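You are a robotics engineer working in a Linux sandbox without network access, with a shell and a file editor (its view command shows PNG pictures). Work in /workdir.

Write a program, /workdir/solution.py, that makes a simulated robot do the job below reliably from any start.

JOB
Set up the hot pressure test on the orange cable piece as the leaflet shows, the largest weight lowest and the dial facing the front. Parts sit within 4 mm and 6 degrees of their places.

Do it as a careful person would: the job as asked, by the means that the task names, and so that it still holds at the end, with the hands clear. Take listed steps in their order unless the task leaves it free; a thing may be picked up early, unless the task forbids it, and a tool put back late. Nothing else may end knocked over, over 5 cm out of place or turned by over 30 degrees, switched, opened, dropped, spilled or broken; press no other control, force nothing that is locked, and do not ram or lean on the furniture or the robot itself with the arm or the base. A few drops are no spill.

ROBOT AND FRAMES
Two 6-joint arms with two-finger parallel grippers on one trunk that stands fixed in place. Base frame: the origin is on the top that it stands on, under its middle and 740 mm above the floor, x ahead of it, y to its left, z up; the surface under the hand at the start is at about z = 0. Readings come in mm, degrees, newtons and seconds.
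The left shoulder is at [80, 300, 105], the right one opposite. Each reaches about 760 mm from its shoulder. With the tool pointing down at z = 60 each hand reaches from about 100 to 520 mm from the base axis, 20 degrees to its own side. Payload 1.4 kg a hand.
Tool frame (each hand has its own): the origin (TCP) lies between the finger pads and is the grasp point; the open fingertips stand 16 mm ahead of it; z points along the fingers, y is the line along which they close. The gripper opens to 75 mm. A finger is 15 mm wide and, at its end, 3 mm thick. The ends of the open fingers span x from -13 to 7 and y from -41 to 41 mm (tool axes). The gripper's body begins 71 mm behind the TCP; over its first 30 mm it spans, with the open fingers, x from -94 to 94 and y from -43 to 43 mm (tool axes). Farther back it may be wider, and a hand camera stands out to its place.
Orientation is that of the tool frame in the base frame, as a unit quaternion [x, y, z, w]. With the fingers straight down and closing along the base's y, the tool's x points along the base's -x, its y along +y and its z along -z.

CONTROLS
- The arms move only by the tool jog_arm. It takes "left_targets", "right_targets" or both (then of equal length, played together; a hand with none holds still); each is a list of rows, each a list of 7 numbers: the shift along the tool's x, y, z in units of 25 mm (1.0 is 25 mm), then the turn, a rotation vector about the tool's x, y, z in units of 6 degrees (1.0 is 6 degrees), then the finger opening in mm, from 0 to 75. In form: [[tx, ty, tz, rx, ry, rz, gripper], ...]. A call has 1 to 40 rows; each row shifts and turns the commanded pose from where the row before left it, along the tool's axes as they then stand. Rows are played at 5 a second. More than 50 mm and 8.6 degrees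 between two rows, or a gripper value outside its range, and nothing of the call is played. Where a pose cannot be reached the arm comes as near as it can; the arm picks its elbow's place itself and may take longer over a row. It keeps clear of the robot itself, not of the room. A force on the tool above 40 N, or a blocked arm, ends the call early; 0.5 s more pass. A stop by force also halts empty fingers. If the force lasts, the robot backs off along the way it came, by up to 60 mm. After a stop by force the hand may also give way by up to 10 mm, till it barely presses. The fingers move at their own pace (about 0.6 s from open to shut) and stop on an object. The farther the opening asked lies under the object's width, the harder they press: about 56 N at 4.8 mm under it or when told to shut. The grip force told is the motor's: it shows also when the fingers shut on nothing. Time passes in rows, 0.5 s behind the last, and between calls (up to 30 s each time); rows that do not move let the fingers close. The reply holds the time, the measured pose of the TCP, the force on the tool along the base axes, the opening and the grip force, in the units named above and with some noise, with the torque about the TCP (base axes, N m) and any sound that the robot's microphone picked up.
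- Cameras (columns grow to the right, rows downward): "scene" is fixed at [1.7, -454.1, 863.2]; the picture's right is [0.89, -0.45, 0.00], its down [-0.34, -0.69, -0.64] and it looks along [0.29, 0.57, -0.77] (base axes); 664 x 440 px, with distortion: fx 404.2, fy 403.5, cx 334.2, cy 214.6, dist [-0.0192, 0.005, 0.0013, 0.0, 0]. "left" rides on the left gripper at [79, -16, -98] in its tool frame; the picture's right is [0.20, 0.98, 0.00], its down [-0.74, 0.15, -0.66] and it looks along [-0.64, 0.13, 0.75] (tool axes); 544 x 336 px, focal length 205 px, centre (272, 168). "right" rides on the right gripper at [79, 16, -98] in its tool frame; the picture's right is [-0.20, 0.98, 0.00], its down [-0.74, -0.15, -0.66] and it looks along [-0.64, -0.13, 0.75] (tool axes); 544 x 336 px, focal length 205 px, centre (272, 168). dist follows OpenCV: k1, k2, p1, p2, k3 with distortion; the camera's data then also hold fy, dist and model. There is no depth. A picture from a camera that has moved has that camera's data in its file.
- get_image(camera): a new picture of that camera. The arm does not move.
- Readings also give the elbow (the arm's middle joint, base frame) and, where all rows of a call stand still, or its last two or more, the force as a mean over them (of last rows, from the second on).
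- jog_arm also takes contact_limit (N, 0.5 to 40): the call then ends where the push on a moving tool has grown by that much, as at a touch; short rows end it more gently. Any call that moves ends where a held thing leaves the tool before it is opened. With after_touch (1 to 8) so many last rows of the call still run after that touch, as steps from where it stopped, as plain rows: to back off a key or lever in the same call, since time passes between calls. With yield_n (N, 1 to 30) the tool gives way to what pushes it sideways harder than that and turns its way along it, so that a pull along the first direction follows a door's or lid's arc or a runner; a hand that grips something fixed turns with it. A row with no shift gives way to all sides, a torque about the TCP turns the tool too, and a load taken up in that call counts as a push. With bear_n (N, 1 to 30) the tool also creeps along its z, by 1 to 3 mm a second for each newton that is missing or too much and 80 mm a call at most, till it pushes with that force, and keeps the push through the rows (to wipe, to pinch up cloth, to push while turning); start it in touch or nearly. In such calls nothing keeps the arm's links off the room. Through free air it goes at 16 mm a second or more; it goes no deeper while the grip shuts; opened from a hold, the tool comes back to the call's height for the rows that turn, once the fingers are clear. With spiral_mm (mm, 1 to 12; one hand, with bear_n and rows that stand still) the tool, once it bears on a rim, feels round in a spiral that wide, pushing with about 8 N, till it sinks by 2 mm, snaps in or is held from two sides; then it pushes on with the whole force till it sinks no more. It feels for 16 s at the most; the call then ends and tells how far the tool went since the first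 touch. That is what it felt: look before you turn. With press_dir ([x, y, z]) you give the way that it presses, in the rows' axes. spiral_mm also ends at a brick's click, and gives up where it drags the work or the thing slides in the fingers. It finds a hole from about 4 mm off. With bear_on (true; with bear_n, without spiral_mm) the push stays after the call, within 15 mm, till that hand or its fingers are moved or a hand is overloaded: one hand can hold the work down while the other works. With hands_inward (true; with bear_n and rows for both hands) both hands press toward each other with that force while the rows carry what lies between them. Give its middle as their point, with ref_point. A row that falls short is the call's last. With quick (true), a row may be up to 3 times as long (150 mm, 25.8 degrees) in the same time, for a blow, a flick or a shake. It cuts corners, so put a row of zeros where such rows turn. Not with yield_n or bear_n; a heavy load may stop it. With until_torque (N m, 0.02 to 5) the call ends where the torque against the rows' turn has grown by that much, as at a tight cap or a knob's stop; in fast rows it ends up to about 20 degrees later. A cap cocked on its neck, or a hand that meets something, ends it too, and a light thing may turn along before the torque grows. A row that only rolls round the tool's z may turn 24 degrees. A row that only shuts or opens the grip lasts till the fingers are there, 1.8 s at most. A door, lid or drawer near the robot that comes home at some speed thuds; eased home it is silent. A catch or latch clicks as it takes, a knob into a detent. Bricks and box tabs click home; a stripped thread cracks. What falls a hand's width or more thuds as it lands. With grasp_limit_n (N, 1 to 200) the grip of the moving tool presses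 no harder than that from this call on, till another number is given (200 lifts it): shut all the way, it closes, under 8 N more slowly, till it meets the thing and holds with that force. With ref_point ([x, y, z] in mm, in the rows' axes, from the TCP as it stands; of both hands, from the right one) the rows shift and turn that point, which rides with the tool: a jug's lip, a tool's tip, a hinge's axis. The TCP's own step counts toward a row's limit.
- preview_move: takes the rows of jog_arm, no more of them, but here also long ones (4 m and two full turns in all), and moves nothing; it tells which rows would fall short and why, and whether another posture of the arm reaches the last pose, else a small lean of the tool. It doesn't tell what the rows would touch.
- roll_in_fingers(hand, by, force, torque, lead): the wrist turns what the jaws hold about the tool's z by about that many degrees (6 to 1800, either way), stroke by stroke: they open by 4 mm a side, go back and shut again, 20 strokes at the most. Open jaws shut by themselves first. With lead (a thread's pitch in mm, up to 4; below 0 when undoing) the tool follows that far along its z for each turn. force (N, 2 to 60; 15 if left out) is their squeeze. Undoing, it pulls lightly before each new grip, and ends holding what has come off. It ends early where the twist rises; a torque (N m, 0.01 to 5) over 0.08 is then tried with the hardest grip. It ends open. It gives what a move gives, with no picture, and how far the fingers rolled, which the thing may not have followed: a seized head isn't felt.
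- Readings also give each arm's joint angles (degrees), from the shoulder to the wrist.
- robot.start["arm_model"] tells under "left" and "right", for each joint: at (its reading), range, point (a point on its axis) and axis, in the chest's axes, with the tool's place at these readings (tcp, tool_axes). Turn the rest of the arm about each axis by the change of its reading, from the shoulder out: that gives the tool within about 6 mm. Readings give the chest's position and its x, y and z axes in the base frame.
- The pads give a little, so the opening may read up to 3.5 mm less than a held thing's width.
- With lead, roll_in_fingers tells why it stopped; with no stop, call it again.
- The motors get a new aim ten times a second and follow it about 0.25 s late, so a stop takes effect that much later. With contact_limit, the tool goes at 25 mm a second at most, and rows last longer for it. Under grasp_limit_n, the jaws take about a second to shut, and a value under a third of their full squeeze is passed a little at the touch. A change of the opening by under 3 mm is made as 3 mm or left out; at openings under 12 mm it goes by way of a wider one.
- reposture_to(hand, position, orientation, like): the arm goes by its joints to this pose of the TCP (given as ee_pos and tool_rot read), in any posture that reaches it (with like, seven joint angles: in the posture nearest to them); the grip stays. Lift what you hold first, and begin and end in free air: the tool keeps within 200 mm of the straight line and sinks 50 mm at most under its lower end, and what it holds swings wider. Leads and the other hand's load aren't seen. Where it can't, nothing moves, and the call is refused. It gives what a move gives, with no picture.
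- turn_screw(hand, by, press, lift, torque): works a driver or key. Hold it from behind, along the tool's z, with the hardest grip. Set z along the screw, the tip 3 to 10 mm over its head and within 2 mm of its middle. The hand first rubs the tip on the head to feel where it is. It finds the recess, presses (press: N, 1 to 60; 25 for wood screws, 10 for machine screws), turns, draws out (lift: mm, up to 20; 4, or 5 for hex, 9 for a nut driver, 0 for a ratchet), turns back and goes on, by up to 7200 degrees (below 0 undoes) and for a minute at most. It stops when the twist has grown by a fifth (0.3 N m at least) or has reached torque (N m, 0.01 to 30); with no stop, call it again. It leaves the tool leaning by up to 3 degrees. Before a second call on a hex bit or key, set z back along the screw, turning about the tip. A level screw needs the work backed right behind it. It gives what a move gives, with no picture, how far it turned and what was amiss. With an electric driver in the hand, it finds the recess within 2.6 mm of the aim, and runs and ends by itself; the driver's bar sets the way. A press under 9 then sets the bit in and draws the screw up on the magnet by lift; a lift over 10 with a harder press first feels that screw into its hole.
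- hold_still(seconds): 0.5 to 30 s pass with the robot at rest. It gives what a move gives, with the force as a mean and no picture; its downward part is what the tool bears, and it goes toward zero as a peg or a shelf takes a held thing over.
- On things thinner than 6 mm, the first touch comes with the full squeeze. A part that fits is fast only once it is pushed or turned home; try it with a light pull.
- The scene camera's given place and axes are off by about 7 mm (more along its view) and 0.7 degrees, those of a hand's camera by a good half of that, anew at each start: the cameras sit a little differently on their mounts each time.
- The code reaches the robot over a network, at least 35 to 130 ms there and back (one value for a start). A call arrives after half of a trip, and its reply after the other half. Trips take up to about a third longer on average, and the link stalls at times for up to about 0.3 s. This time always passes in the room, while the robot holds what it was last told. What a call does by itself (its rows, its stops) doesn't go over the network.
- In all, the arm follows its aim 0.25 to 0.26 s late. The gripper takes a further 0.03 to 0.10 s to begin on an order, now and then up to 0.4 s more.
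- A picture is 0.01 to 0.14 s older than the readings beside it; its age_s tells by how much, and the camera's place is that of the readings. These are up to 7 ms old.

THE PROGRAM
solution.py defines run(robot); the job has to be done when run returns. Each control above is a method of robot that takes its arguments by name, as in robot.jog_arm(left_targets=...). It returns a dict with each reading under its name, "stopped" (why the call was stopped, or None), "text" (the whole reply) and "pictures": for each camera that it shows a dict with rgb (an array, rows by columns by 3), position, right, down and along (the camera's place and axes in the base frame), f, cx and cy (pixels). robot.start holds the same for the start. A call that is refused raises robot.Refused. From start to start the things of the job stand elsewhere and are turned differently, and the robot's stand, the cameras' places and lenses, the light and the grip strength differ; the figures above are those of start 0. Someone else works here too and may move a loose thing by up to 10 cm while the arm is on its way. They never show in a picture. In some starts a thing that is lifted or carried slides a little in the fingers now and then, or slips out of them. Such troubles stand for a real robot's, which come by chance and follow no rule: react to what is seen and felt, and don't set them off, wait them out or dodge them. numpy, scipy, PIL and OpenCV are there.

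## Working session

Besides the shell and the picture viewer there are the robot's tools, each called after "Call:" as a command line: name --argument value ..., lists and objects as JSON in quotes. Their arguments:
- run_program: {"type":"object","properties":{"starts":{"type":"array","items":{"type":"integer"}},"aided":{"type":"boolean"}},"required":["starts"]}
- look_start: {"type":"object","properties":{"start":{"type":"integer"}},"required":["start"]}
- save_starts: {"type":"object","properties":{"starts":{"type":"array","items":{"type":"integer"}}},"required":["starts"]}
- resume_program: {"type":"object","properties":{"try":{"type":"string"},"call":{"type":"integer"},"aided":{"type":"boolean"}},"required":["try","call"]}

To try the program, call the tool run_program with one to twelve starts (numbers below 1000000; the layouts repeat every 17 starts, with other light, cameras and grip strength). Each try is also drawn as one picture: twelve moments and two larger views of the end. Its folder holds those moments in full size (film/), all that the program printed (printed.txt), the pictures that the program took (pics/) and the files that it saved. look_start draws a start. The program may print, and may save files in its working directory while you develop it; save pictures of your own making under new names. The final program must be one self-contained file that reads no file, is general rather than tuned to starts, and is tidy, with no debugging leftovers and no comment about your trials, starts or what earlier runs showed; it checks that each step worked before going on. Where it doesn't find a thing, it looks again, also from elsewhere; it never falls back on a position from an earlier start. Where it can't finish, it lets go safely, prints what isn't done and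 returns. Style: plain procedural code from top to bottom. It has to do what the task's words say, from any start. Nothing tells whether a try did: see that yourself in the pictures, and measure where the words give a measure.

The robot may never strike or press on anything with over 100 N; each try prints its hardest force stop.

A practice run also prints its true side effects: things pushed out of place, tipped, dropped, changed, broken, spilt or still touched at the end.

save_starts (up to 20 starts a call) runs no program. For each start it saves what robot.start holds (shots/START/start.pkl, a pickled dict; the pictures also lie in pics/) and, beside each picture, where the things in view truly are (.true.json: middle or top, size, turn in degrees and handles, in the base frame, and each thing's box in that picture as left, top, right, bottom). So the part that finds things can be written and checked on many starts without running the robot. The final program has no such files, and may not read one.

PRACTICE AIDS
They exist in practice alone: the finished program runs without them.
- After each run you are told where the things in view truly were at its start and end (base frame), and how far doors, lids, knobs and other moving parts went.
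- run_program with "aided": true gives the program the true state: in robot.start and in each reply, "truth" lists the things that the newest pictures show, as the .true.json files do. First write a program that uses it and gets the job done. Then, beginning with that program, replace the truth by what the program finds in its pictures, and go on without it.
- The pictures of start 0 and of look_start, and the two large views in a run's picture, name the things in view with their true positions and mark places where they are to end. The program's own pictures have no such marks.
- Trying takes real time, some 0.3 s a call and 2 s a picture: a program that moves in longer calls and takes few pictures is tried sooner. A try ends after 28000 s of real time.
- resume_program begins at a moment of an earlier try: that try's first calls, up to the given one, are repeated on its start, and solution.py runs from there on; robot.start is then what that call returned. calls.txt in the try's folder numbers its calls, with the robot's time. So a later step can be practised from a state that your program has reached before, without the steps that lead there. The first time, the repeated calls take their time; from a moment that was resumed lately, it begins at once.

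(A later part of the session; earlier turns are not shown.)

```bash
cd /workdir; sed -n 561,1100p solution.py
```

```text
    firmness = np.linalg.inv(prior + 1e-6 * np.eye(6))
    for attempt in range(12):
        if attempt % 3 == 0:
            points, normals, sides, solids, lengths = contour(picture, shape, pose, scene)
        if len(points) < 12:
            return dict(count=0, score=0, evidence=0, pose=pose)
        seen = carry(pose, points)
        slopes = pixel_slopes(hand, seen, normals, pose[:3, 3])
        if reach is None:
            reach = np.clip(3 * np.sqrt(np.sum(slopes @ prior * slopes, 1).max()), 3, widest)
        offsets, merit = find_edges(picture, project(hand, seen), normals, sides, max(reach, 2))
        noise, step, gone = max(reach / 4, 0.4), np.zeros(6), step_between(start, pose)
        for _ in range(3):
            weights = merit ** 2 / (noise ** 2 + (offsets - slopes @ step) ** 2) / 2
            information, pull = slopes.T * weights @ slopes, slopes.T * weights @ offsets
            step = np.linalg.solve(information + firmness, pull - firmness @ gone)
        pose = moved(pose, step)
        if reach < 1.3:
            break
        reach *= 0.85 if np.abs(slopes @ step).max() > reach / 2 else 0.6
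    telling = (sides[0] != sides[1]) & (sides != MIRROR).all(0)
    match = ramp(merit * ramp(np.abs(offsets - slopes @ step), 1.5, 0.6), 0.15, 0.45)[telling]
    shares = np.bincount(solids[telling])[solids[telling]] ** -0.5
    return dict(pose=pose, information=information, pull=pull + information @ gone, count=len(match),
                score=match @ shares / (shares.sum() + 0.1), evidence=(match - 0.45) @ lengths[telling] / 2.2,
                misfit=gone @ firmness @ gone)


def calibrate_seat(picture):
    """Learn where the camera sits from the outlines of the open fingers."""
    hand = picture['hand']
    strokes = [([6.4, 2.6, 17], [6.5, 7.4, -10.7], 6), ([6.5, 7.4, -10.7], [6.6, 22.5, -47.5], 14),
               ([-46, 0, -46], [-7.5, 0, 14], 14), ([6, -0.1, 16], [6.4, 2.6, 17], 1)]
    points, directions = [], []
    for side in (-1, 1):
        for a, b, count in strokes:
            a, b = ((np.array(p) + [0, ARMS[hand]['gap'] / 2, 0]) * [1, side, 1] for p in (a, b))
            points.append(a + np.outer((np.arange(count) + 1) / (count + 1), b - a))
            directions.append(np.tile(side * unit(b - a), (count, 1)))
    points, directions = np.vstack(points), np.vstack(directions)
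    start, by_state = linearised(lambda state: inverse(camera_seat(hand, state)))
    prior, pose, grey = by_state @ COVARIANCE @ by_state.T, start, picture['soft'].mean(2)
    firmness = np.linalg.inv(prior)
    for reach in (16, 12, 8, 5, 3, 2, 2):
        seen = carry(pose, points)
        pixels = project(hand, seen)
        normals = unit(project(hand, seen + 0.1 * directions @ pose[:3, :3].T) - pixels)[:, ::-1] * [-1, 1]
        slopes = pixel_slopes(hand, seen, normals, pose[:3, 3])
        reach = min(reach, 2 + 3 * np.sqrt(np.sum(slopes @ prior * slopes, 1).max()))
        along = np.arange(-reach - 1, reach + 1.1, 0.5)
        at = np.float32(pixels[:, None] + along[:, None] * normals[:, None])
        profile = cv2.remap(grey, at[..., 0], at[..., 1], cv2.INTER_CUBIC)
        rise = profile[:, 2:] - profile[:, :-2]
        before, here, after = rise[:, :-2], rise[:, 1:-1], rise[:, 2:]
        merit = np.maximum(here, 0) * (here >= before) * (here >= after) / (profile[:, :-4] + 20)
        best = np.arange(len(points)), merit.argmax(1)
        fine = (before - after)[best] / np.minimum((before - 2 * here + after)[best], -1e-6)
        offsets, step, gone = along[2:-2][best[1]] + fine.clip(-1, 1) / 4, np.zeros(6), step_between(start, pose)
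        for _ in range(4):
            weights = ramp(merit[best], 0.05, 0.3) / ((reach / 5) ** 2 + (offsets - slopes @ step) ** 2) / 2
            information, pull = slopes.T * weights @ slopes, slopes.T * weights @ offsets
            step = np.linalg.solve(information + firmness, pull - firmness @ gone)
        pose = moved(pose, step)
    if np.mean(np.abs(offsets - slopes @ step) < 0.6) > 0.6:
        absorb(by_state, information, pull + information @ gone, np.diag([.15, .15, .4, .1, .1, .1]) ** 2)


# ---------------------------------------------------------------- finding things

# How each thing may lie on the top, the colour to look for, and a point of it that has this colour.
UPRIGHT = np.eye(4)
LIES = {
    'base': [UPRIGHT], 'holder': [UPRIGHT], 'rest': [UPRIGHT],
    'bridge': [UPRIGHT, shift(z=12) @ turn('x', 90)],
    'cable': [shift(z=31), shift(z=11)],
    'yoke': [UPRIGHT, turn('x', 23), shift(z=11.4) @ turn('x', 90)],
    'gauge': [shift(z=10) @ turn('x', -90), shift(z=10) @ turn('x', 90)],
}
LIES.update({name: [UPRIGHT] for name in WEIGHTS})
LIES.update({name: [shift(z=6) @ turn('x', 90)] for name in RODS})
MARKS = {BLUE: ['base'], WOOD: ['holder', 'rest'], RED: ['bridge'], ORANGE: ['cable'],
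         BRASS: ['yoke', *WEIGHTS], STEEL: ['gauge', *RODS]}
HOLES = dict(zip(RODS, (-60, -10)))
LABEL = np.array([[x, y, 12] for x in (-72, -62, -52, -42, -32) for y in (-43, -31)], float)
GRID = np.dstack(np.meshgrid(np.arange(-500, 1000, 10), np.arange(-1100, 1100, 10), [0], indexing='ij'))
FOOT_DISTANCE = np.hypot(GRID[..., 0] - 60, np.abs(GRID[..., 1]) - 300)
HOME = (FOOT_DISTANCE < 170) | ((np.abs(GRID[..., 0] - 170) < 320) & (np.abs(GRID[..., 1]) < 380))
WITHIN_REACH = ramp(FOOT_DISTANCE, 680, 560) * ramp(FOOT_DISTANCE, 50, 80)
ROOM = {}


def cells_of(points):
    cells = np.clip(np.rint((points - GRID[0, 0])[..., :2] / 10), 0, np.array(HOME.shape) - 1).astype(int)
    return cells[..., 0], cells[..., 1]


def lying_spread(name):
    if name == 'yoke':
        return [40, 40, 4, 10, 10, 30]
    if name == 'cable':
        return [40, 40, 3, 1.5, 1.5, 30]
    if name in FIXTURES:
        return [40, 40, 0.3, 0.2, 0.2, 30]
    return [40, 40, 0.6, 0.8, 0.8, 30]


def lies_of(name):
    """Each way that a thing may lie, with its spread and its handicap.

    What was dropped may also lie on other things or stand on its rim."""
    lies = [(lie, lying_spread(name), 0.04 * (k > 0)) for k, lie in enumerate(LIES[name])]
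    if not ROOM['dropped'] or name in FIXTURES:
        return lies[:1 if name in ('bridge', 'cable') else None]
    odd = [shift(z=up) @ LIES[name][-1 if name in ('yoke', 'cable') else 0] for up in ((20, 48) if name in RODS else (12,))]
    if name == 'gauge':
        odd.append(shift(z=19.6) @ turn('y', 71))
    if name in WEIGHTS:
        odd.append(shift(z=SHAPES[name][0]['radius']) @ turn('x', 90))
    if name in RODS:
        lies += [(shift(z=up) @ turn('x', 90 + slope), [40, 40, 2, 2, 2, 30], 0.02) for up, slope in ((21, 6.5), (6, -6))]
    return lies + [(lie, [40, 40, 6, 9, 9, 30], 0.08) for lie in odd]


def filling(shape):
    """Points spread through each sizeable solid of a shape, with their colours."""
    random = np.random.default_rng(0)
    points, colours = [], []
    for solid in shape:
        ends = solid['corners']
        inside = random.uniform(ends.min(0), ends.max(0), (200, 3))
        inside = inside[distance(solid, inside) < -0.8][:int(np.ptp(ends, axis=0).max() / 4) + 5]
        points += list(inside)
        colours += [solid['colour']] * len(inside)
    return np.array(points), np.array(colours)


FILLING = {name: filling(shape) for name, shape in SHAPES.items()}


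def trust_floor(name, pose):
    """The least error of one picture's fit: larger along the view and for rough things."""
    sight, far = unit(pose[:3, 3]), np.linalg.norm(pose[:3, 3])
    floor = np.diag([(0.1 + far / 1500) ** 2] * 3 + [(0.2 + far / 1000) ** 2] * 3)
    floor[:3, :3] += np.outer(sight, sight) * (far * far / 2500 / np.ptp(corners(SHAPES[name]), axis=0).max() * 3) ** 2
    return floor * (4 if name in ('holder', 'rest', 'cable') else 1)


def expected_view(hand, name):
    return linearised(lambda state: inverse(camera_of(hand, state)) @ pose_of(name, state))


def missing():
    return [name for name in NAMES if name not in THINGS or THINGS[name]['lost']]


def present():
    gone = missing()
    return [name for name in NAMES if name not in gone and THINGS[name]['on'] not in gone]


def borne_by(bearer):
    return [name for name in THINGS if THINGS[name]['on'] == bearer]


def stray_spread(name):
    """How far a thing may have slid or been nudged on its bearer, unseen."""
    on = THINGS[name]['on']
    if on in ARMS:
        return np.array([5, 0.5, 5, 2, 10, 2])
    return np.array([1, 1, 3, 2, 2, 2]) if on else np.minimum(lying_spread(name), [7, 7, 2, 6, 6, 8])


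def displace(name, change):
    """Take a thing to lie otherwise than was thought, by this change in its own axes."""
    THINGS[name]['pose'] = moved(THINGS[name]['pose'], MEAN[SLOT[name]]) @ change
    MEAN[SLOT[name]] = 0
    loosen(name, stray_spread(name))


def forget(name):
    """Have a thing searched for afresh. Only its spot is kept, out of sight under the top."""
    put(name, None, shift(z=-1000) @ pose_of(name), np.zeros(6))
    THINGS[name]['lost'] = True


def rod_strays(picture, name):
    """A rod's flanks fit wherever it lies along them, so slides, and most of all unlikely ones, have a handicap."""
    hand, on = picture['hand'], THINGS[name]['on']
    if on in FIXTURES:
        return [(shift(z=z), 2 * z) for z in (0, 6, 12)]
    if on in ARMS:
        return [(shift(z=z), 12 if z > 0 else 4) for z in (0, -36, -18, 18, 36)]
    options = [(shift(z=z), 3 * (z != 0)) for z in (0, -36, -18, 18, 36)]
    options += [(change @ shift(z=153) @ turn('x', 180), 8) for change, _ in options]
    view = inverse(camera_of(hand)) @ pose_of(name)
    ends = carry(view @ np.array([change for change, _ in options]), [[0, 0, -4], [0, 0, 157]])
    shown = in_picture(picture, project(hand, ends)).all(1)
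    shown &= (cast(scenery(hand, []), ends.reshape(-1, 3))[0] > 1).reshape(-1, 2).all(1)
    return [option for k, option in enumerate(options) if k == 0 or shown[k]]


def strays(picture, name, result):
    """Other ways in which a thing may lie, as changes in its own axes, each with a handicap."""
    on, pose, changes = THINGS[name]['on'], pose_of(name), []
    if result['count'] <= 25 or (name in WEIGHTS and on in ARMS):
        return []
    if name in RODS:
        return rod_strays(picture, name) if result['score'] < 0.75 or on not in FIXTURES else []
    if result['score'] > 0.75:
        pass
    elif name == 'gauge' and on == 'base':
        return [(change, 10 * (THINGS[name]['sightings'] > 1)) for change in turn('z', np.arange(-75, 91, 15))]
    elif on:
        rises = [0, 9, -9, -18] if on == picture['hand'] else [0] if on in ARMS else [0, 6, 12]
        changes += [*frame(np.outer(rises, pose[2, :3]))]
    elif name == 'gauge':
        changes += [*shift(z=21) @ turn('y', np.arange(0, 360, 24)) @ shift(z=-21)]
    else:
        changes += [*shift(np.array([0] if name in WEIGHTS else [0, -36, -18, 18, 36]))]
    if name == 'yoke' and on is None and pose[2, 2] < 0.5:
        changes += [shift(z=37) @ turn('x', 180)]
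    # Seen face on, the round gauge fits about as well at a false tilt.
    if on == picture['hand'] and result['score'] < (0.45 if name == 'gauge' else 0.6):
        in_hand, angles = inverse(pose_of(on)) @ pose, np.array([-24, -16, -8, 8, 16, 24])
        changes += [*inverse(in_hand) @ turn('y', 2 * angles) @ in_hand, *turn('z', angles)]
    return [(change, 0) for change in changes]


def check_slide(picture, name):
    """A slide hardly shows on a held rod's flanks, so find its spigot between the fingers."""
    hand, shade = picture['hand'], np.log(picture['soft'].mean(2) + 8)
    slides, pose = np.arange(-12, 58), inverse(camera_of(hand)) @ pose_of(name)
    x, y, height = inverse(pose)[:3, 3]
    poses = pose @ turn('z', np.degrees(np.arctan2(y, x))) @ shift(0, np.linspace(-1.5, 1.5, 5)[:, None], 1 - slides)

    def contrast(start, end, across):
        sides = [np.float32(project(hand, carry(poses, np.linspace(start, end, 6) + side * np.array(across))))
                 for side in (-1, 1)]
        one, two = (cv2.remap(shade, *at.reshape(-1, 6, 2).transpose(2, 0, 1), cv2.INTER_LINEAR) for at in sides)
        return np.tanh(np.abs((one - two).mean(1)).reshape(5, -1) / 0.4 + 0.07)

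    tip = contrast([0, -2, 153], [0, 2, 153], [0, 0, 1])
    flanks = [contrast([0, y, 140], [0, y, 150], [0, 0.8, 0]) for y in (-4, 4)]
    collar = np.maximum(*[contrast([4, -4, z], [4, 4, z], [0, 0, 0.8]) for z in (135.7, 137.2)])
    shoulder = np.maximum(*[contrast([0, y - 0.5, 137], [0, y + 0.5, 137], [0, 0, 1.2]) for y in (-5, 5)])
    scores = np.prod([tip, *flanks, collar, shoulder], 0).max(0) ** 0.2
    down = slides[scores.argmax()]
    needed = 0.45 if height > 155 and down > 20 else 0.68
    if pose_of(name)[2, 2] > 0.7 and scores.max() > max(needed, 1.25 * scores[np.abs(slides) < 4].max()):
        displace(name, shift(z=-down))


def track(picture, name, strict=False):
    """Fit a known thing where it is expected and learn from it. True, False, or None if it can't be told.

    Unless strict, a fair fit will do, and the thing may also have strayed a little."""
    hand = picture['hand']
    start, slopes = expected_view(hand, name)
    far = np.linalg.norm(start[:3, 3])
    # Seen from low down, the base's edge can't be told from its shadow.
    if far > 620 or (name == 'base' and camera_of(hand)[2, 3] < 0.4 * far):
        return None
    scene = scenery(hand, [other for other in present() if other != name])
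    prior = slopes @ COVARIANCE @ slopes.T + trust_floor(name, start)
    vague = np.trace(prior[:3, :3]) > (far / 25) ** 2
    good = 0.76 if strict else 0.65 if vague else 0.46 if name in ('gauge', *RODS) else 0.56
    result = fit(picture, SHAPES[name], start, prior, scene)
    own = slopes[:, SLOT[name]]
    wide = prior + own * stray_spread(name) ** 2 @ own.T
    better = max(good + 0.08, result['score'] + (0.03 if name in RODS else 0.12))
    bar = max(1.1 * result['evidence'], 3) + (4 if name in RODS or result['score'] < good else 9)
    change = None
    for option, handicap in [] if strict else strays(picture, name, result):
        second = fit(picture, SHAPES[name], start @ option, wide, scene)
        if second['score'] > better and second['misfit'] < 20 and second['evidence'] - handicap > bar:
            result, change, bar = second, option, second['evidence'] - handicap
    if change is not None:
        displace(name, change)
        start, slopes = expected_view(hand, name)
    picture['fits'][name] = result
    if result['count'] < (45 if vague else 15):
        return None
    if result['score'] < good or result['misfit'] > 40:
        return False if result['count'] > 25 and result['score'] < good - 0.15 else None
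    absorb(slopes, result['information'], result['pull'], trust_floor(name, start))
    return True


def track_all(picture):
    """Track the things that fit clearly, and then the others. If all are off, it is the arm that is off."""
    hand, seen = picture['hand'], picture['seen']
    landmarks = [name for name in present() if name not in RODS and THINGS[name]['on'] not in ARMS]
    for doubt in (1, 0):
        for name in landmarks:
            seen[name] = track(picture, name, True)
        scores = [result['score'] for result in picture['fits'].values() if result['count'] > 25]
        if not doubt or any(seen.values()) or len(scores) < 2 or np.mean(scores) > 0.45:
            break
        loosen(hand, np.r_[0.3 * ARM_SPREAD[:18], [4, 4, 4, 2, 2, 2], [0] * 6])
    for name in [name for name in NAMES if name in THINGS] * 2:
        seen[name] = seen.get(name) or track(picture, name)


def guesses(picture, name, colour, pixels, taken):
    """The likeliest poses on the top of a thing that shows as this patch of colour."""
    hand, random = picture['hand'], np.random.default_rng(0)
    back = inverse(camera_of(hand))
    points, colours = FILLING[name]
    marked = points if colour == STEEL else points[colours == colour]
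    found = []
    for lie, *terms in lies_of(name):
        poses = turn('z', random.uniform(0, 360, 1500)) @ lie
        anchors = carry(poses, random.choice(marked, 1500)[:, None])[:, 0]
        poses = frame(on_level(hand, random.choice(pixels, 1500), anchors[:, 2])[0] - anchors) @ poses
        for spread in (1, 0.4, 0):
            at = project(hand, carry(back @ poses, points))
            known = in_picture(picture, at, 0)
            index = np.rint(np.where(known[..., None], at, 0)).astype(int)
            known &= ~taken[index[..., 1], index[..., 0]]
            agree = np.maximum(suits(picture, np.where(colours == MIRROR, STEEL, colours), at), suits(picture, colour, at))
            scores = np.where(known, agree, 0.6).mean(1)
            poses = poses[np.argsort(-scores)[:40]]
            if spread:
                poses = moved(np.repeat(poses, 12, 0), random.normal(size=(480, 6)) * [5, 5, 0, 0, 0, 8] * spread)
        middles = carry(poses, points).mean(1)
        apart = np.abs(step_between(poses[0], poses)[:, 5]) + np.linalg.norm(middles - middles[0], axis=1) > 25
        if scores.max() > 0.55:
            found += [(pose, *terms) for pose in [poses[0], *poses[apart][:int(name not in WEIGHTS)]]]
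    return found


def try_poses(picture, name, poses):
    """Fits of a thing from these first poses, with their merit. What is partly hidden counts for less."""
    hand = picture['hand']
    scene, axes = scenery(hand, present()), np.kron(np.eye(2), camera_of(hand)[:3, :3].T)
    unmistakable = name in ('bridge', 'base', 'holder') or (name == 'rest' and 'holder' in present())
    results = []
    for pose, spread, handicap in poses:
        start, slopes = linearised(lambda state: inverse(camera_of(hand, state)) @ pose)
        prior = slopes @ COVARIANCE @ slopes.T + axes @ np.diag(np.square(spread)) @ axes.T
        load = [(SHAPES[n], start @ inverse(pose_of(name)) @ pose_of(n), 1) for n in borne_by(name)]
        result = fit(picture, SHAPES[name], start, prior, scene + load, 9)
        seen = carry(result['pose'], FILLING[name][0])
        shown = np.mean(in_picture(picture, project(hand, seen)) & (cast(scene, seen)[0] > 1))
        shortfall = max(0, (0.6 if unmistakable else 0.88) - shown)
        merit = result['score'] - 3 / (result['count'] + 5) - 2 * shortfall - handicap
        results.append(dict(result, name=name, first=pose, spread=spread, merit=merit))
    return results


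def convincing(picture, result):
    """Whether a fit may be taken for the thing. The holder is told from the yoke's rest by its rods."""
    name = result['name']
    needed = 0.78 if name in ('rest', *RODS) else 0.73 if name in WEIGHTS else 0.62
    if result['merit'] < needed - ROOM['leniency'] or result['misfit'] > 20:
        return False
    if name == 'holder' and name not in THINGS:
        return bool(rods_in(picture, result['pose'], RODS))
    if name in MARKS[STEEL] + MARKS[BRASS]:
        alike = picture['maps'][[PALE] if name in MARKS[STEEL] else [BRASS, WOOD]].max(0) * ~covered(picture, present())
        mask = silhouette(picture, SHAPES[name], result['pose'])
        ring = widened(mask, 4) & ~mask
        if alike[ring].sum() >= 0.3 * ring.sum():
            return False
    if ROOM['dropped'] and name not in FIXTURES:
        cells = cells_of(carry(camera_of(picture['hand']) @ result['pose'], FILLING[name][0]))
        return np.median(ROOM['space'][cells]) > -10
    return True


def adopt(picture, result):
    """Enter a newly found thing, at the place of its fit."""
    name, first, hand = result['name'], result['first'], picture['hand']
    if name in THINGS and name in ('base', 'holder') and (pose_of(name)[:3, 0] @ first[:3, 0]) < 0:
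        first, result['pose'] = first @ turn('z', 180), result['pose'] @ turn('z', 180)
    if name == 'holder' and 'rest' in THINGS and np.linalg.norm((pose_of('rest') - first)[:3, 3]) < 70:
        forget('rest')
    put(name, None, first, result['spread'])
    ROOM['leads'][np.linalg.norm(GRID - first[:3, 3], axis=2) < 150] = 0
    start, slopes = expected_view(hand, name)
    absorb(slopes, result['information'], result['information'] @ step_between(start, result['pose']),
           trust_floor(name, start))
    picture['fits'][name] = result
    picture['seen'][name] = True


def search(picture):
    """Look for the things that are not accounted for among the unexplained patches of colour."""
    hand, green = picture['hand'], picture['maps'][TABLE] > 0.5
    for colour, marked in MARKS.items():
        names = [name for name in marked if name in missing() and (name not in RODS or ROOM['dropped'])]
        if not names:
            continue
        bare = {'rest'} if colour == WOOD and 'holder' not in THINGS else set()
        if ROOM['dropped'] and colour in (STEEL, RED, ORANGE):
            bare = {'holder', 'rest'}
        known, taken = covered(picture, present()), covered(picture, set(present()) - bare)
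        ground = green | (known & ~taken)
        if colour == STEEL:
            taken |= backdrop(picture, known) & ~known
        patches = cv2.morphologyEx(np.uint8((picture['maps'][colour] > 0.5) & ~taken), cv2.MORPH_OPEN, np.ones((3, 3)))
        _, labels, stats, centres = cv2.connectedComponentsWithStats(patches)
        for k in np.argsort(-stats[1:, 4])[:14] + 1:
            patch = (labels == k) & ~taken
            spot, way = on_level(hand, centres[k], 10)
            area = patch.sum() * (way / ARMS[hand]['lens'][0]) ** 2
            ring = widened(patch, 6) & ~patch & ~taken
            if (way > 560 or patch.sum() < 25 or not 120 < area < (60000 if colour in (BLUE, WOOD) else 12000)
                    or np.hypot(spot[0] - 60, abs(spot[1]) - 300) > 720 or ground[ring].sum() < 0.15 * ring.sum()):
                continue
            pixels = np.argwhere(patch)[:, ::-1].astype(float)
            hiding = taken & (picture['maps'][BLUE] < 0.5) if ROOM['dropped'] else taken
            results = [result for name in names if name in missing()
                       for result in try_poses(picture, name, guesses(picture, name, colour, pixels, hiding))]
            results.sort(key=lambda result: -result['merit'] - (result['name'] == 'holder'))
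            best = next((result for result in results if convincing(picture, result)), None)
            if best:
                adopt(picture, best)
                taken |= covered(picture, [best['name']])
            elif any(result['score'] > 0.6 for result in results):
                ROOM['leads'][np.linalg.norm(GRID - spot, axis=2) < 70] = 1


def rods_in(picture, holder, names):
    """The seats of these rods in the holder at this pose in the camera, if they show in its holes."""
    scene = scenery(picture['hand'], set(present()) - {'holder', 'rest'}) + [(SHAPES['holder'], holder, -0.3)]
    options = []
    for way in (1, -1):
        seats = {name: shift(way * HOLES[name], 0, 6) for name in names}
        results = [fit(picture, ROD, holder @ seat, np.diag([5.] * 3 + [2.] * 3), scene, 6) for seat in seats.values()]
        options.append((min(result['score'] * (result['count'] > 25) for result in results), seats))
    (worse, _), (better, seats) = sorted(options, key=lambda option: option[0])
    return seats if better > 0.5 and better > worse + 0.15 else {}


def search_holder(picture):
    """Look for missing rods in the holder's holes, unless they would stand in line with a known one."""
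    names = [name for name in RODS if name in missing()]
    if names and picture['seen'].get('holder'):
        holder, taken = expected_view(picture['hand'], 'holder')[0], covered(picture, set(RODS) - set(names))
        for name, seat in rods_in(picture, holder, names).items():
            mask = silhouette(picture, ROD, holder @ seat)
            if len(names) == 2 or taken[mask].sum() < 0.4 * mask.sum():
                put(name, 'holder', seat, [1, 1, 0.5, 1.2, 1.2, 1])
                picture['seen'][name] = track(picture, name)


def read_label(picture):
    """Add up the evidence on which side of the base its yellow label is."""
    hand = picture['hand']
    scene = scenery(hand, present())
    for way in (1, -1):
        seen = carry(inverse(camera_of(hand)) @ pose_of('base'), LABEL * [way, way, 1])
        pixels = project(hand, seen)
        clear = in_picture(picture, pixels) & (cast(scene, seen)[0] > 1)
        ROOM['front'] += way * np.sum(clear * (suits(picture, BRASS, pixels) - suits(picture, BLUE, pixels)))


def read_dial(picture):
    """The dial has ten numerals and the back is plain: turn the gauge round if it was taken the wrong way."""
    hand = picture['hand']
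    pose = inverse(camera_of(hand)) @ pose_of('gauge') @ shift(z=21)
    eye, angles = inverse(pose)[:3, 3], np.radians(np.arange(0, 360, 6))
    rings = np.arange(14, 19)[:, None, None] * np.c_[np.cos(angles), 0 * angles, np.sin(angles)]
    seen = carry(pose, rings.reshape(-1, 3) + [0, 10 * np.sign(eye[1]), 0])
    pixels = project(hand, seen)
    clear = in_picture(picture, pixels) & (cast(scenery(hand, set(present()) - {'gauge'}), seen)[0] > 1)
    clear = clear.reshape(5, -1).all(0)
    shade = np.log(cv2.remap(picture['soft'][..., 1], *np.float32(pixels).T.reshape(2, 5, -1), cv2.INTER_LINEAR) + 1)
    ripple = np.clip(shade - (np.roll(shade, 3, 1) + np.roll(shade, -3, 1)) / 2, -0.2, 0.2)
    numerals = np.abs(ripple * clear @ np.exp(10j * angles)).max() / max(clear.sum(), 1)
    across = 34 * ARMS[hand]['lens'][0] * abs(eye[1]) / (eye @ eye)
    if clear.mean() > 0.6 and ((numerals > 0.04 and across > 8) if eye[1] > 0 else (numerals < 0.02 and across > 15)):
        displace('gauge', turn('z', 180))
        track(picture, 'gauge')


def map_room(picture):
    """Where the top has not shown green, a wall or the leaflet may stand: note how far each spot is from that."""
    hand = picture['hand']
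    seen = carry(inverse(camera_of(hand)), GRID)
    pixels = project(hand, seen)
    far = np.linalg.norm(seen, axis=2)
    valid = (seen[..., 2] > 30) & (far < 8 * camera_of(hand)[2, 3]) & (far < 900) & in_picture(picture, pixels)
    index = np.rint(pixels[valid]).astype(int)
    plainly = ramp(far, 600, 450) * np.where(in_picture(picture, pixels, 30), 1, 0.4)
    ROOM['unseen'] *= 1 - 0.35 * valid * plainly
    valid[valid] = ~covered(picture, list(THINGS))[index[:, 1], index[:, 0]]
    ROOM['unseen'] *= 1 - 0.7 * valid * plainly
    ROOM['looks'] += valid
    ROOM['green'] += valid & (suits(picture, TABLE, pixels) > 0.9)
    free = (ROOM['green'] > 0.25 * ROOM['looks']) | (HOME & (ROOM['looks'] == 0)) | (FOOT_DISTANCE < 120)
    for name in THINGS:
        if THINGS[name]['on'] is None:
            local = carry(inverse(pose_of(name)), GRID + [0, 0, 8])
            free |= np.min([distance(solid, local) for solid in SHAPES[name]], 0) < 25
    blocked = cv2.morphologyEx(np.uint8(~free), cv2.MORPH_CLOSE, np.ones((3, 3)))
    blocked = cv2.morphologyEx(blocked, cv2.MORPH_OPEN, np.ones((9, 9)))
    ROOM['space'] = 10 * (distance_transform_edt(1 - blocked) - distance_transform_edt(blocked))


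def count_misses(seen):
    """Note which things are lost. What was missed several times has to be seen several times to count as found."""
    for name, thing in THINGS.items():
        if seen[name]:
            thing['misses'] = min(thing['misses'] // 2, 2) if thing['lost'] else 0
            thing['lost'] = thing['misses'] > 0
        elif seen[name] is False:
            thing['misses'] += 1
            if thing['on'] not in ('base', *ARMS):
                thing['lost'] = not any(seen[other] for other in borne_by(name))
            elif thing['on'] == 'base' and name in (*RODS, 'bridge') and thing['misses'] > 5:
                thing['lost'] = ROOM['dropped'] = True


def interpret(hand, rgb):
    """Learn all that a picture of this hand tells. Gives, for each thing in view, whether it was where expected."""
    picture = dict(develop(hand, rgb), seen={}, fits={})
    arm = ARMS[hand]
    if arm['gap'] > 70 and arm.get('calibrations', 0) < 5:
        arm['calibrations'] = arm.get('calibrations', 0) + 1
        calibrate_seat(picture)
    loosen(hand, np.r_[0.01 * ARM_SPREAD[:18], 0.3 * ARM_SPREAD[WANDER], [0] * 6])
    for name in set(RODS) & set(borne_by(hand)):
        check_slide(picture, name)
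    track_all(picture)
    seen = picture['seen']
    count_misses(seen)
    search(picture)
    search_holder(picture)
    for name in seen:
        THINGS[name]['sightings'] += bool(seen[name])
    if seen.get('base'):
        read_label(picture)
    if seen.get('gauge'):
        read_dial(picture)
    map_room(picture)
    return picture
```

```bash
cd /workdir; cat src/c_move.py
```

```text
# ---------------------------------------------------------------- keeping clear

OTHER = {'left': 'right', 'right': 'left'}
SKIN = {name: np.vstack([outline(shape, np.array(eye), 12)[0] for eye in ([900, 0, 900], [0, 900, 900])])
        for name, shape in SHAPES.items()}
TUCKED = np.array([0, -22, 90, 84, 0, 0.])
MIDDLE = np.array([200, 0, 0])
# The rest has two pegs, at either end.
BULK = dict(SHAPES, rest=SHAPES['rest'] + [post(x, 12, 34, 9, WOOD) for x in (-90, -20, 20, 90)])
# The room round its feet and its pole that the robot will not enter.
KEEP_OFF = [[post(-20, 0, 900, 36, ROBOT), post(-20, 0, 105, 52, ROBOT)]] + [
    [cylinder([60, y, 0], [60, y, 135], 62, ROBOT), cylinder([60, y, 0], [60, y, 180], 50, ROBOT),
     box((24, 96), (y - 108, y + 108), (0, 58), ROBOT)] for y in (-300, 300)]


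def hand_balls(hand, gap):
    """Balls (x, y, z, radius) that make up a hand, in its tool frame."""
    balls = []
    for z in (16.5, 11, 5, *range(-3, -68, -9)):
        far, near, thick = (np.interp(-z, -FINGER[:, 0], FINGER[:, k]) for k in (1, 2, 3))
        balls += [[x, side * (gap / 2 + y), z, 0] for x in np.linspace(far, near, int((near - far) / 12) + 2)
                  for side in (-1, 1) for y in (0, np.interp(x, [far, near], [min(thick, 14), thick]))]
    wide = max(gap / 2 + 12, 36)
    balls += [[x, y, -82, 19] for x in np.linspace(-80, -6, 6) for y in np.linspace(-wide, wide, 6)]
    balls += [[-44, 0, z, 37] for z in (-115, -140, -165)]
    lens = camera_seat(hand)[:3] @ [0, 0, -12, 1]
    return np.array(balls + [[*p, 10] for p in np.linspace([-12, 0, -112], lens, 9)] + [[*lens, 22]])


def spine(hand, q):
    """Points along an arm from its elbow to its fingers, for each set of joint angles. The last five are the hand's."""
    frames = [arm_foot(hand) @ f for f in links(q)]
    at = [f[..., None, :3, 3] for f in frames[1:]]
    share = np.arange(4)[:, None] / 4
    between = [a + share * (b - a) for a, b in zip(at, at[1:])]
    return np.concatenate([wrist_motor(frames)[..., None, :], *between, at[-1]], -2)


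def clearance(hand, q, gap, ignore=(), floor=0):
    """How far an arm and its load stay from all else, for each set of joint angles. Fingertips may go lower."""
    balls = hand_balls(hand, gap)
    tips = np.flatnonzero(balls[:, 2] > 10)
    for name in set(borne_by(hand)) - set(ignore):
        points = carry(inverse(pose_of(hand)) @ pose_of(name), SKIN[name])
        balls = np.vstack([balls, np.c_[points, np.zeros(len(points))]])
    points = np.concatenate([carry(true_tool(hand, q), balls[:, :3]), spine(hand, q)[:, :-5]], 1)
    points[:, tips, 2] += 6
    # The leaflet leans back, so there is more room higher up.
    inward = unit((MIDDLE - points) * [1, 1, 0]) * np.minimum(points[..., 2:] / 2.2, 45)
    space = np.maximum(ROOM['space'][cells_of(points)], ROOM['space'][cells_of(points + inward)])
    gaps = np.minimum(points[..., 2] - floor, space + 10)
    obstacles = [(BULK[name], pose_of(name)) for name in THINGS
                 if name not in ignore and THINGS[name]['on'] != hand]
    obstacles += [(shape, np.eye(4)) for shape in KEEP_OFF]
    if OTHER[hand] not in ignore:
        obstacles += [(arm_shape(OTHER[hand]), np.eye(4)), (hand_shape(75), pose_of(OTHER[hand]))]
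    low, high = points.min(1), points.max(1)
    for shape, pose in obstacles:
        ends = carry(pose, corners(shape))
        start, end = ends.min(0) - 65, ends.max(0) + 65
        rows = np.flatnonzero(((high > start) & (low < end)).all(1))
        row, column = np.nonzero(((points[rows] > start) & (points[rows] < end)).all(2))
        near = rows[row], column
        local = carry(inverse(pose), points[near])
        gaps[near] = np.min([gaps[near]] + [distance(solid, local) for solid in shape], 0)
    return (gaps - np.r_[balls[:, 3], np.full(9, 42)]).min(1)


def arm_gap(hand, q):
    """How far an arm stays from the other one, for each set of joint angles."""
    other = spine(OTHER[hand], ARMS[OTHER[hand]]['q'])
    return np.linalg.norm(spine(hand, q)[:, :, None] - other, axis=3).min((1, 2)) - 100


def joint_line(hand, start, end, pace):
    """Joint angles from start (left out) to end, so that the hand goes by pace mm at most."""
    travel = np.linalg.norm(np.diff(spine(hand, np.linspace(start, end, 5)), axis=0), axis=2).sum(0).max()
    count = int(max(travel, 3 * np.abs(end - start)[3:].sum()) / pace) + 1
    return np.linspace(start, end, count + 1)[1:]


def raised(hand, q):
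    """This posture, and some with the hand higher up and nearer to the arm's foot."""
    inward = -turn('z', q[0])[:3, 0]
    steps = np.array([up * np.array([0, 0, 1]) + back * inward for up in (45, 100, 170) for back in (0, 70, 150)])
    options = np.clip(joint_angles(frame(steps) @ links(q)[-1]), LOWEST + 3, HIGHEST - 3)
    return [q, *options[np.isfinite(options).all(1)]]


def route(hand, goal, floor=0):
    """Joint angles at the corners of the clearest short way to the goal, or None."""
    start, gap = ARMS[hand]['q'], ARMS[hand]['gap']
    here, there = clearance(hand, np.array([start, goal]), gap, floor=floor)
    least = min(here - 1, there - 1, 8)
    if there < -3 or arm_gap(hand, goal[None])[0] < 20:
        return None

    def cost(a, b):
        room = clearance(hand, joint_line(hand, a, b, 14), gap, floor=floor)
        return np.sum(1 + (40 / np.maximum(room, 2)) ** 3 + 2000 * (room < 0)) if room.min() > least else np.inf

    firsts = [(q, cost(start, q) if k else 0) for k, q in enumerate(raised(hand, start))]
    lasts = [(q, cost(q, goal) if k else 0) for k, q in enumerate(raised(hand, goal))]
    options = [(there + back, len(joint_line(hand, a, b, 14)), a, b) for a, there in firsts for b, back in lasts]
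    best, way = np.inf, None
    for ends, length, a, b in sorted(options, key=lambda option: option[0] + option[1]):
        if ends + 1.5 * length < best:
            total = ends + cost(a, b)
            if total < best:
                best, way = total, [a, b, goal]
    return way


# ---------------------------------------------------------------- moving

# For friction each joint trails its command: by LEAD times the way it has gone, and by PLAY at most.
LEAD = np.array([.6, 1.5, .9, .6, .7, .8])
PLAY = np.array([.2, .5, .45, .42, .4, .2])
ROW_UNITS = np.array([25, 25, 25, 6, 6, 6])


def jog(robot, hand, commands):
    """Send commanded poses as rows. False if the robot stopped on the way or a row fell short."""
    arm = ARMS[hand]
    for first in range(0, len(commands), 40):
        chain = np.array([arm['command'], *commands[first:first + 40]])
        steps = step_between(np.eye(4), inverse(chain[:-1]) @ chain[1:]) / ROW_UNITS
        reply = robot.jog_arm(**{hand + '_targets': np.c_[steps, np.full(len(steps), arm['opening'])].tolist()})
        take_readings(reply)
        arm['command'] = chain[-1]
        if reply['stopped'] or 'out of reach' in reply['text']:
            print(f'The {hand} arm stopped:', reply['stopped'] or 'out of reach')
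            arm.update(command=arm['reading'], doubt=1)
            return False
        if 'leant on' in reply['text']:
            print(f'The {hand} arm has brushed against something.')
            return False
    return True


def follow(robot, hand, path, free=True):
    """Go through these joint angles, leading each joint by its play. In free air, learn from where it ends."""
    arm = ARMS[hand]
    lead, aims = np.zeros(6), []
    for before, q in zip([arm['q'], *path], path):
        lead = np.clip(lead + LEAD * (q - before), -PLAY, PLAY)
        aims.append(q + lead)
    commands = [arm['command']]
    for pose in arm_foot(hand) @ links(np.array(aims))[-1]:
        commands += list(straight(commands[-1], pose, 45, 8))
    if not jog(robot, hand, commands[1:] + commands[-1:]):
        return False
    if free:
        off = np.linalg.norm(step_between(arm_foot(hand) @ links(path[-1])[-1], arm['reading'])[:3])
        if off > 6 and np.linalg.norm(arm['force']) > 10:
            print(f'The {hand} arm has met something.')
            return False
        if arm['force'][2] > 5:
            return True
        doubt = arm.get('doubt', 0.3)
        error = np.clip(arm['q'] - path[-1], -2, 2)
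        arm.update(command=arm_foot(hand) @ links(aims[-1] + doubt * error)[-1], doubt=max(0.3, 0.6 * doubt))
    return True


def grip(robot, hand, opening):
    opening = float(np.clip(opening, 0, 75))
    if opening == 0 or opening != ARMS[hand]['opening']:
        ARMS[hand]['opening'] = opening
        jog(robot, hand, [ARMS[hand]['command']] * 4)


def slide(robot, hand, tool, pace=8, free=True):
    """Move the tool on a straight line, as far as the joints allow."""
    path = angles_for(hand, straight(pose_of(hand), tool, pace, pace / 3))
    able = np.append(joint_room(path) > -2.5, False).argmin()
    return able > 0 and follow(robot, hand, np.clip(path[:able], LOWEST, HIGHEST), free) and able == len(path)


def settle(robot, hand, tool, tolerance, point=(0, 0, 0)):
    """Correct until this point of the tool is within tolerance of its aim. Gives the miss; height counts for less."""
    def miss():
        return np.linalg.norm((carry(tool, [point]) - carry(pose_of(hand), [point])) * [1, 1, 0.5])

    for attempt in range(9):
        if miss() < tolerance + 0.25 * max(attempt - 3, 0) or (attempt and ARMS[hand]['force'][2] > 5):
            break
        if not slide(robot, hand, tool):
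            return np.inf
    return miss()


def travel(robot, hand, goal, floor=0):
    """Take an arm to these joint angles by a clear way."""
    way = route(hand, goal, floor)
    if way is None:
        return False
    path = np.vstack([joint_line(hand, a, b, 22) for a, b in zip([ARMS[hand]['q'], *way], way)])
    return follow(robot, hand, path)


def make_room(robot, hand, postures, floor=0):
    """Fold the other arm away if it stands near these postures of this one."""
    other = OTHER[hand]
    needed = spine(hand, postures).reshape(-1, 3)
    options = np.vstack([ARMS[other]['q'], TUCKED + np.outer(np.arange(-100, 101, 20), [1, 0, 0, 0, 0, 0])])
    apart = np.linalg.norm(spine(other, options)[:, :, None] - needed, axis=3).min((1, 2))
    if apart[0] > 240:
        return
    merit = np.minimum(apart, 380) - 0.3 * np.abs(options[:, 0])
    merit -= 6 * np.maximum(60 - clearance(other, options, ARMS[other]['gap'], [hand], floor), 0)
    for k in np.argsort(-merit)[:4]:
        if k == 0 or travel(robot, other, options[k], floor):
            return


def go(robot, hand, goal, floor=0):
    if not joint_room(goal) > -1:
        return False
    make_room(robot, hand, np.linspace(ARMS[hand]['q'], goal, 6), floor)
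    return travel(robot, hand, goal, floor)


def leant_back(hand, pose, most):
    """A pose with its top leant toward this arm's foot, degree by degree."""
    swing = turn('z', ARMS[hand]['q'][0])
    return frame(pose[:3, 3], (swing @ turn('y', -np.arange(most + 1)) @ inverse(swing) @ pose)[:, :3, :3])


def rise(robot, hand):
    """Lift a hand straight up from its first pose, leaning it no more than its wrist needs."""
    start, path = ARMS[hand]['reading'], []
    for up in np.arange(8, 232 - start[2, 3], 8):
        options = joint_angles(inverse(arm_foot(hand)) @ leant_back(hand, shift(z=up) @ start, 44))
        path.append(options[np.argmax(joint_room(options) > 1.5)])
    follow(robot, hand, path)


# ---------------------------------------------------------------- looking

def look(robot, hand):
    """Take a picture with this hand and learn from it."""
    picture = robot.get_image(camera=hand)['pictures'][hand]
    note_tool(hand, camera_reading(picture) @ inverse(ARMS[hand]['seat']))
    return interpret(hand, picture['rgb'])


def viewpoints(hand, random, count=1200):
    """Joint angles of random postures that hold the camera over the top."""
    swing, out, up, lean, aside, roll = random.uniform([-125, 120, 140, -5, -45, -100], [125, 470, 340, 65, 45, 100],
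                                                       (count, 6)).T
    tools = turn('z', swing) @ shift(out, 0, up) @ turn('y', -lean) @ turn('x', aside) @ DOWN @ turn('z', roll)
    q = joint_angles(tools)
    return q[joint_room(q) > 3]


def view_gains(hand, q, interest):
    """How much of the interesting ground the camera would show, beside its own fingers."""
    cells = interest[::4, ::4] > 0.01
    seen = carry(inverse(true_tool(hand, q) @ camera_seat(hand)), GRID[::4, ::4][cells])
    across, along = np.moveaxis(seen[..., :2] / np.maximum(seen[..., 2:], 1), -1, 0)
    shown = ramp(np.abs(across), 1.25, 0.85) * ramp(along, -0.78, -0.52) * (along < -0.05) * (seen[..., 2] > 50)
    return (shown * ramp(np.linalg.norm(seen, axis=2), 560, 400)) @ interest[::4, ::4][cells]


def explore(robot, wanted, interest, views):
    """Look from one new place after another, over the ground of most interest, until the wanted things are known."""
    random = np.random.default_rng(int(ROOM['looks'].sum()))
    for _ in range(views):
        if set(wanted) <= set(present()):
            break
        floor = 0 if set(NAMES) <= set(THINGS) else 80 if set(RODS) <= set(THINGS) else 165
        ground = interest * ROOM['unseen'] * (1 + 30 * ROOM['leads']) * ramp(ROOM['space'], -250, 0)
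        options = []
        for hand in SIDE:
            q = viewpoints(hand, random)
            gains = view_gains(hand, q, ground / ground.max()) / (1 + np.abs(q - ARMS[hand]['q']).sum(1) / 500)
            gains *= clearance(hand, q, ARMS[hand]['gap'], [OTHER[hand]], floor) > 45
            options += [(gains[k], hand, q[k]) for k in np.argsort(-gains)[:3] if gains[k] > 0]
        for _, hand, q in sorted(options, key=lambda option: -option[0]):
            if go(robot, hand, q, floor):
                look(robot, hand)
                break
    return set(wanted) <= set(present())


def watch(robot, hand, spot, liking):
    """Bring this hand's camera to a clear view of a spot. liking rates the directions of sight."""
    other = OTHER[hand]
    q = viewpoints(hand, np.random.default_rng(int(ROOM['looks'].sum())), 12000)
    cameras = true_tool(hand, q) @ camera_seat(hand)
    seen = carry(inverse(cameras), spot + np.array([[0, 0, 0], [0, 0, 30], [0, 0, -15]]))
    across, along = (seen[:, 0, :2] / np.maximum(seen[:, 0, 2:], 1)).T
    gains = (np.abs(across) < 0.8) * (along > -0.55) * (along < -0.15) * liking(unit(spot - cameras[:, :3, 3]))
    gains /= np.maximum(np.linalg.norm(seen[:, 0], axis=1), 220) ** 2
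    best = np.argsort(-gains)[:min(np.count_nonzero(gains), 150)]
    for k in best[clearance(hand, q[best], ARMS[hand]['gap']) > 50] if len(best) else ():
        back = inverse(cameras[k])
        robot_parts = [(hand_shape(ARMS[other]['gap']), back @ pose_of(other), 5), (FRAMEWORK + arm_shape(other), back, 8)]
        if (cast(robot_parts, seen[k])[0] > 1).all() and travel(robot, hand, q[k]):
            trace('watch', seen[k, 0], unit(spot - cameras[k, :3, 3]))  # dev
            return True
    return False


def second_view(robot, hand, spot):
    """Have the other hand see this spot from above and from the side of this hand's view."""
    first = unit((spot - camera_of(hand)[:3, 3]) * [1, 1, 0])
    return watch(robot, OTHER[hand], spot,
                 lambda sight: ramp(-sight[:, 2], 0.15, 0.4) * (1.1 - (sight @ first) ** 2) * (1 - sight[:, 2] ** 4))


def inspect(robot, name, hand):
    """Nothing guides the cable lengthwise, nor the gauge's turn in its bush: look at that twice from above."""
    loosen(name, [0, 3, 0, 0, 0, 0] if name == 'cable' else [0, 0, 0, 0, 0, 10])
    middle, sightings = pose_of(name) @ shift(z=21 * (name == 'gauge')), 0

    def liking(sight):
        along, facing = (sight @ middle[:3, :2]).T
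        telling = ramp(np.abs(along), 0.7, 0.1) if name == 'cable' else ramp(facing, -0.7, 0.3)
        return telling * ramp(-sight[:, 2], 0.2, 0.8) * ramp(sight @ last, 1, 0.85)

    for eye in (hand, OTHER[hand]) * 2:
        last = unit(middle[:3, 3] - camera_of(eye)[:3, 3])
        if sightings < 2 and watch(robot, eye, middle[:3, 3], liking):
            sightings += bool(look(robot, eye)['seen'][name])
    THINGS[name]['lost'] |= not sightings
```

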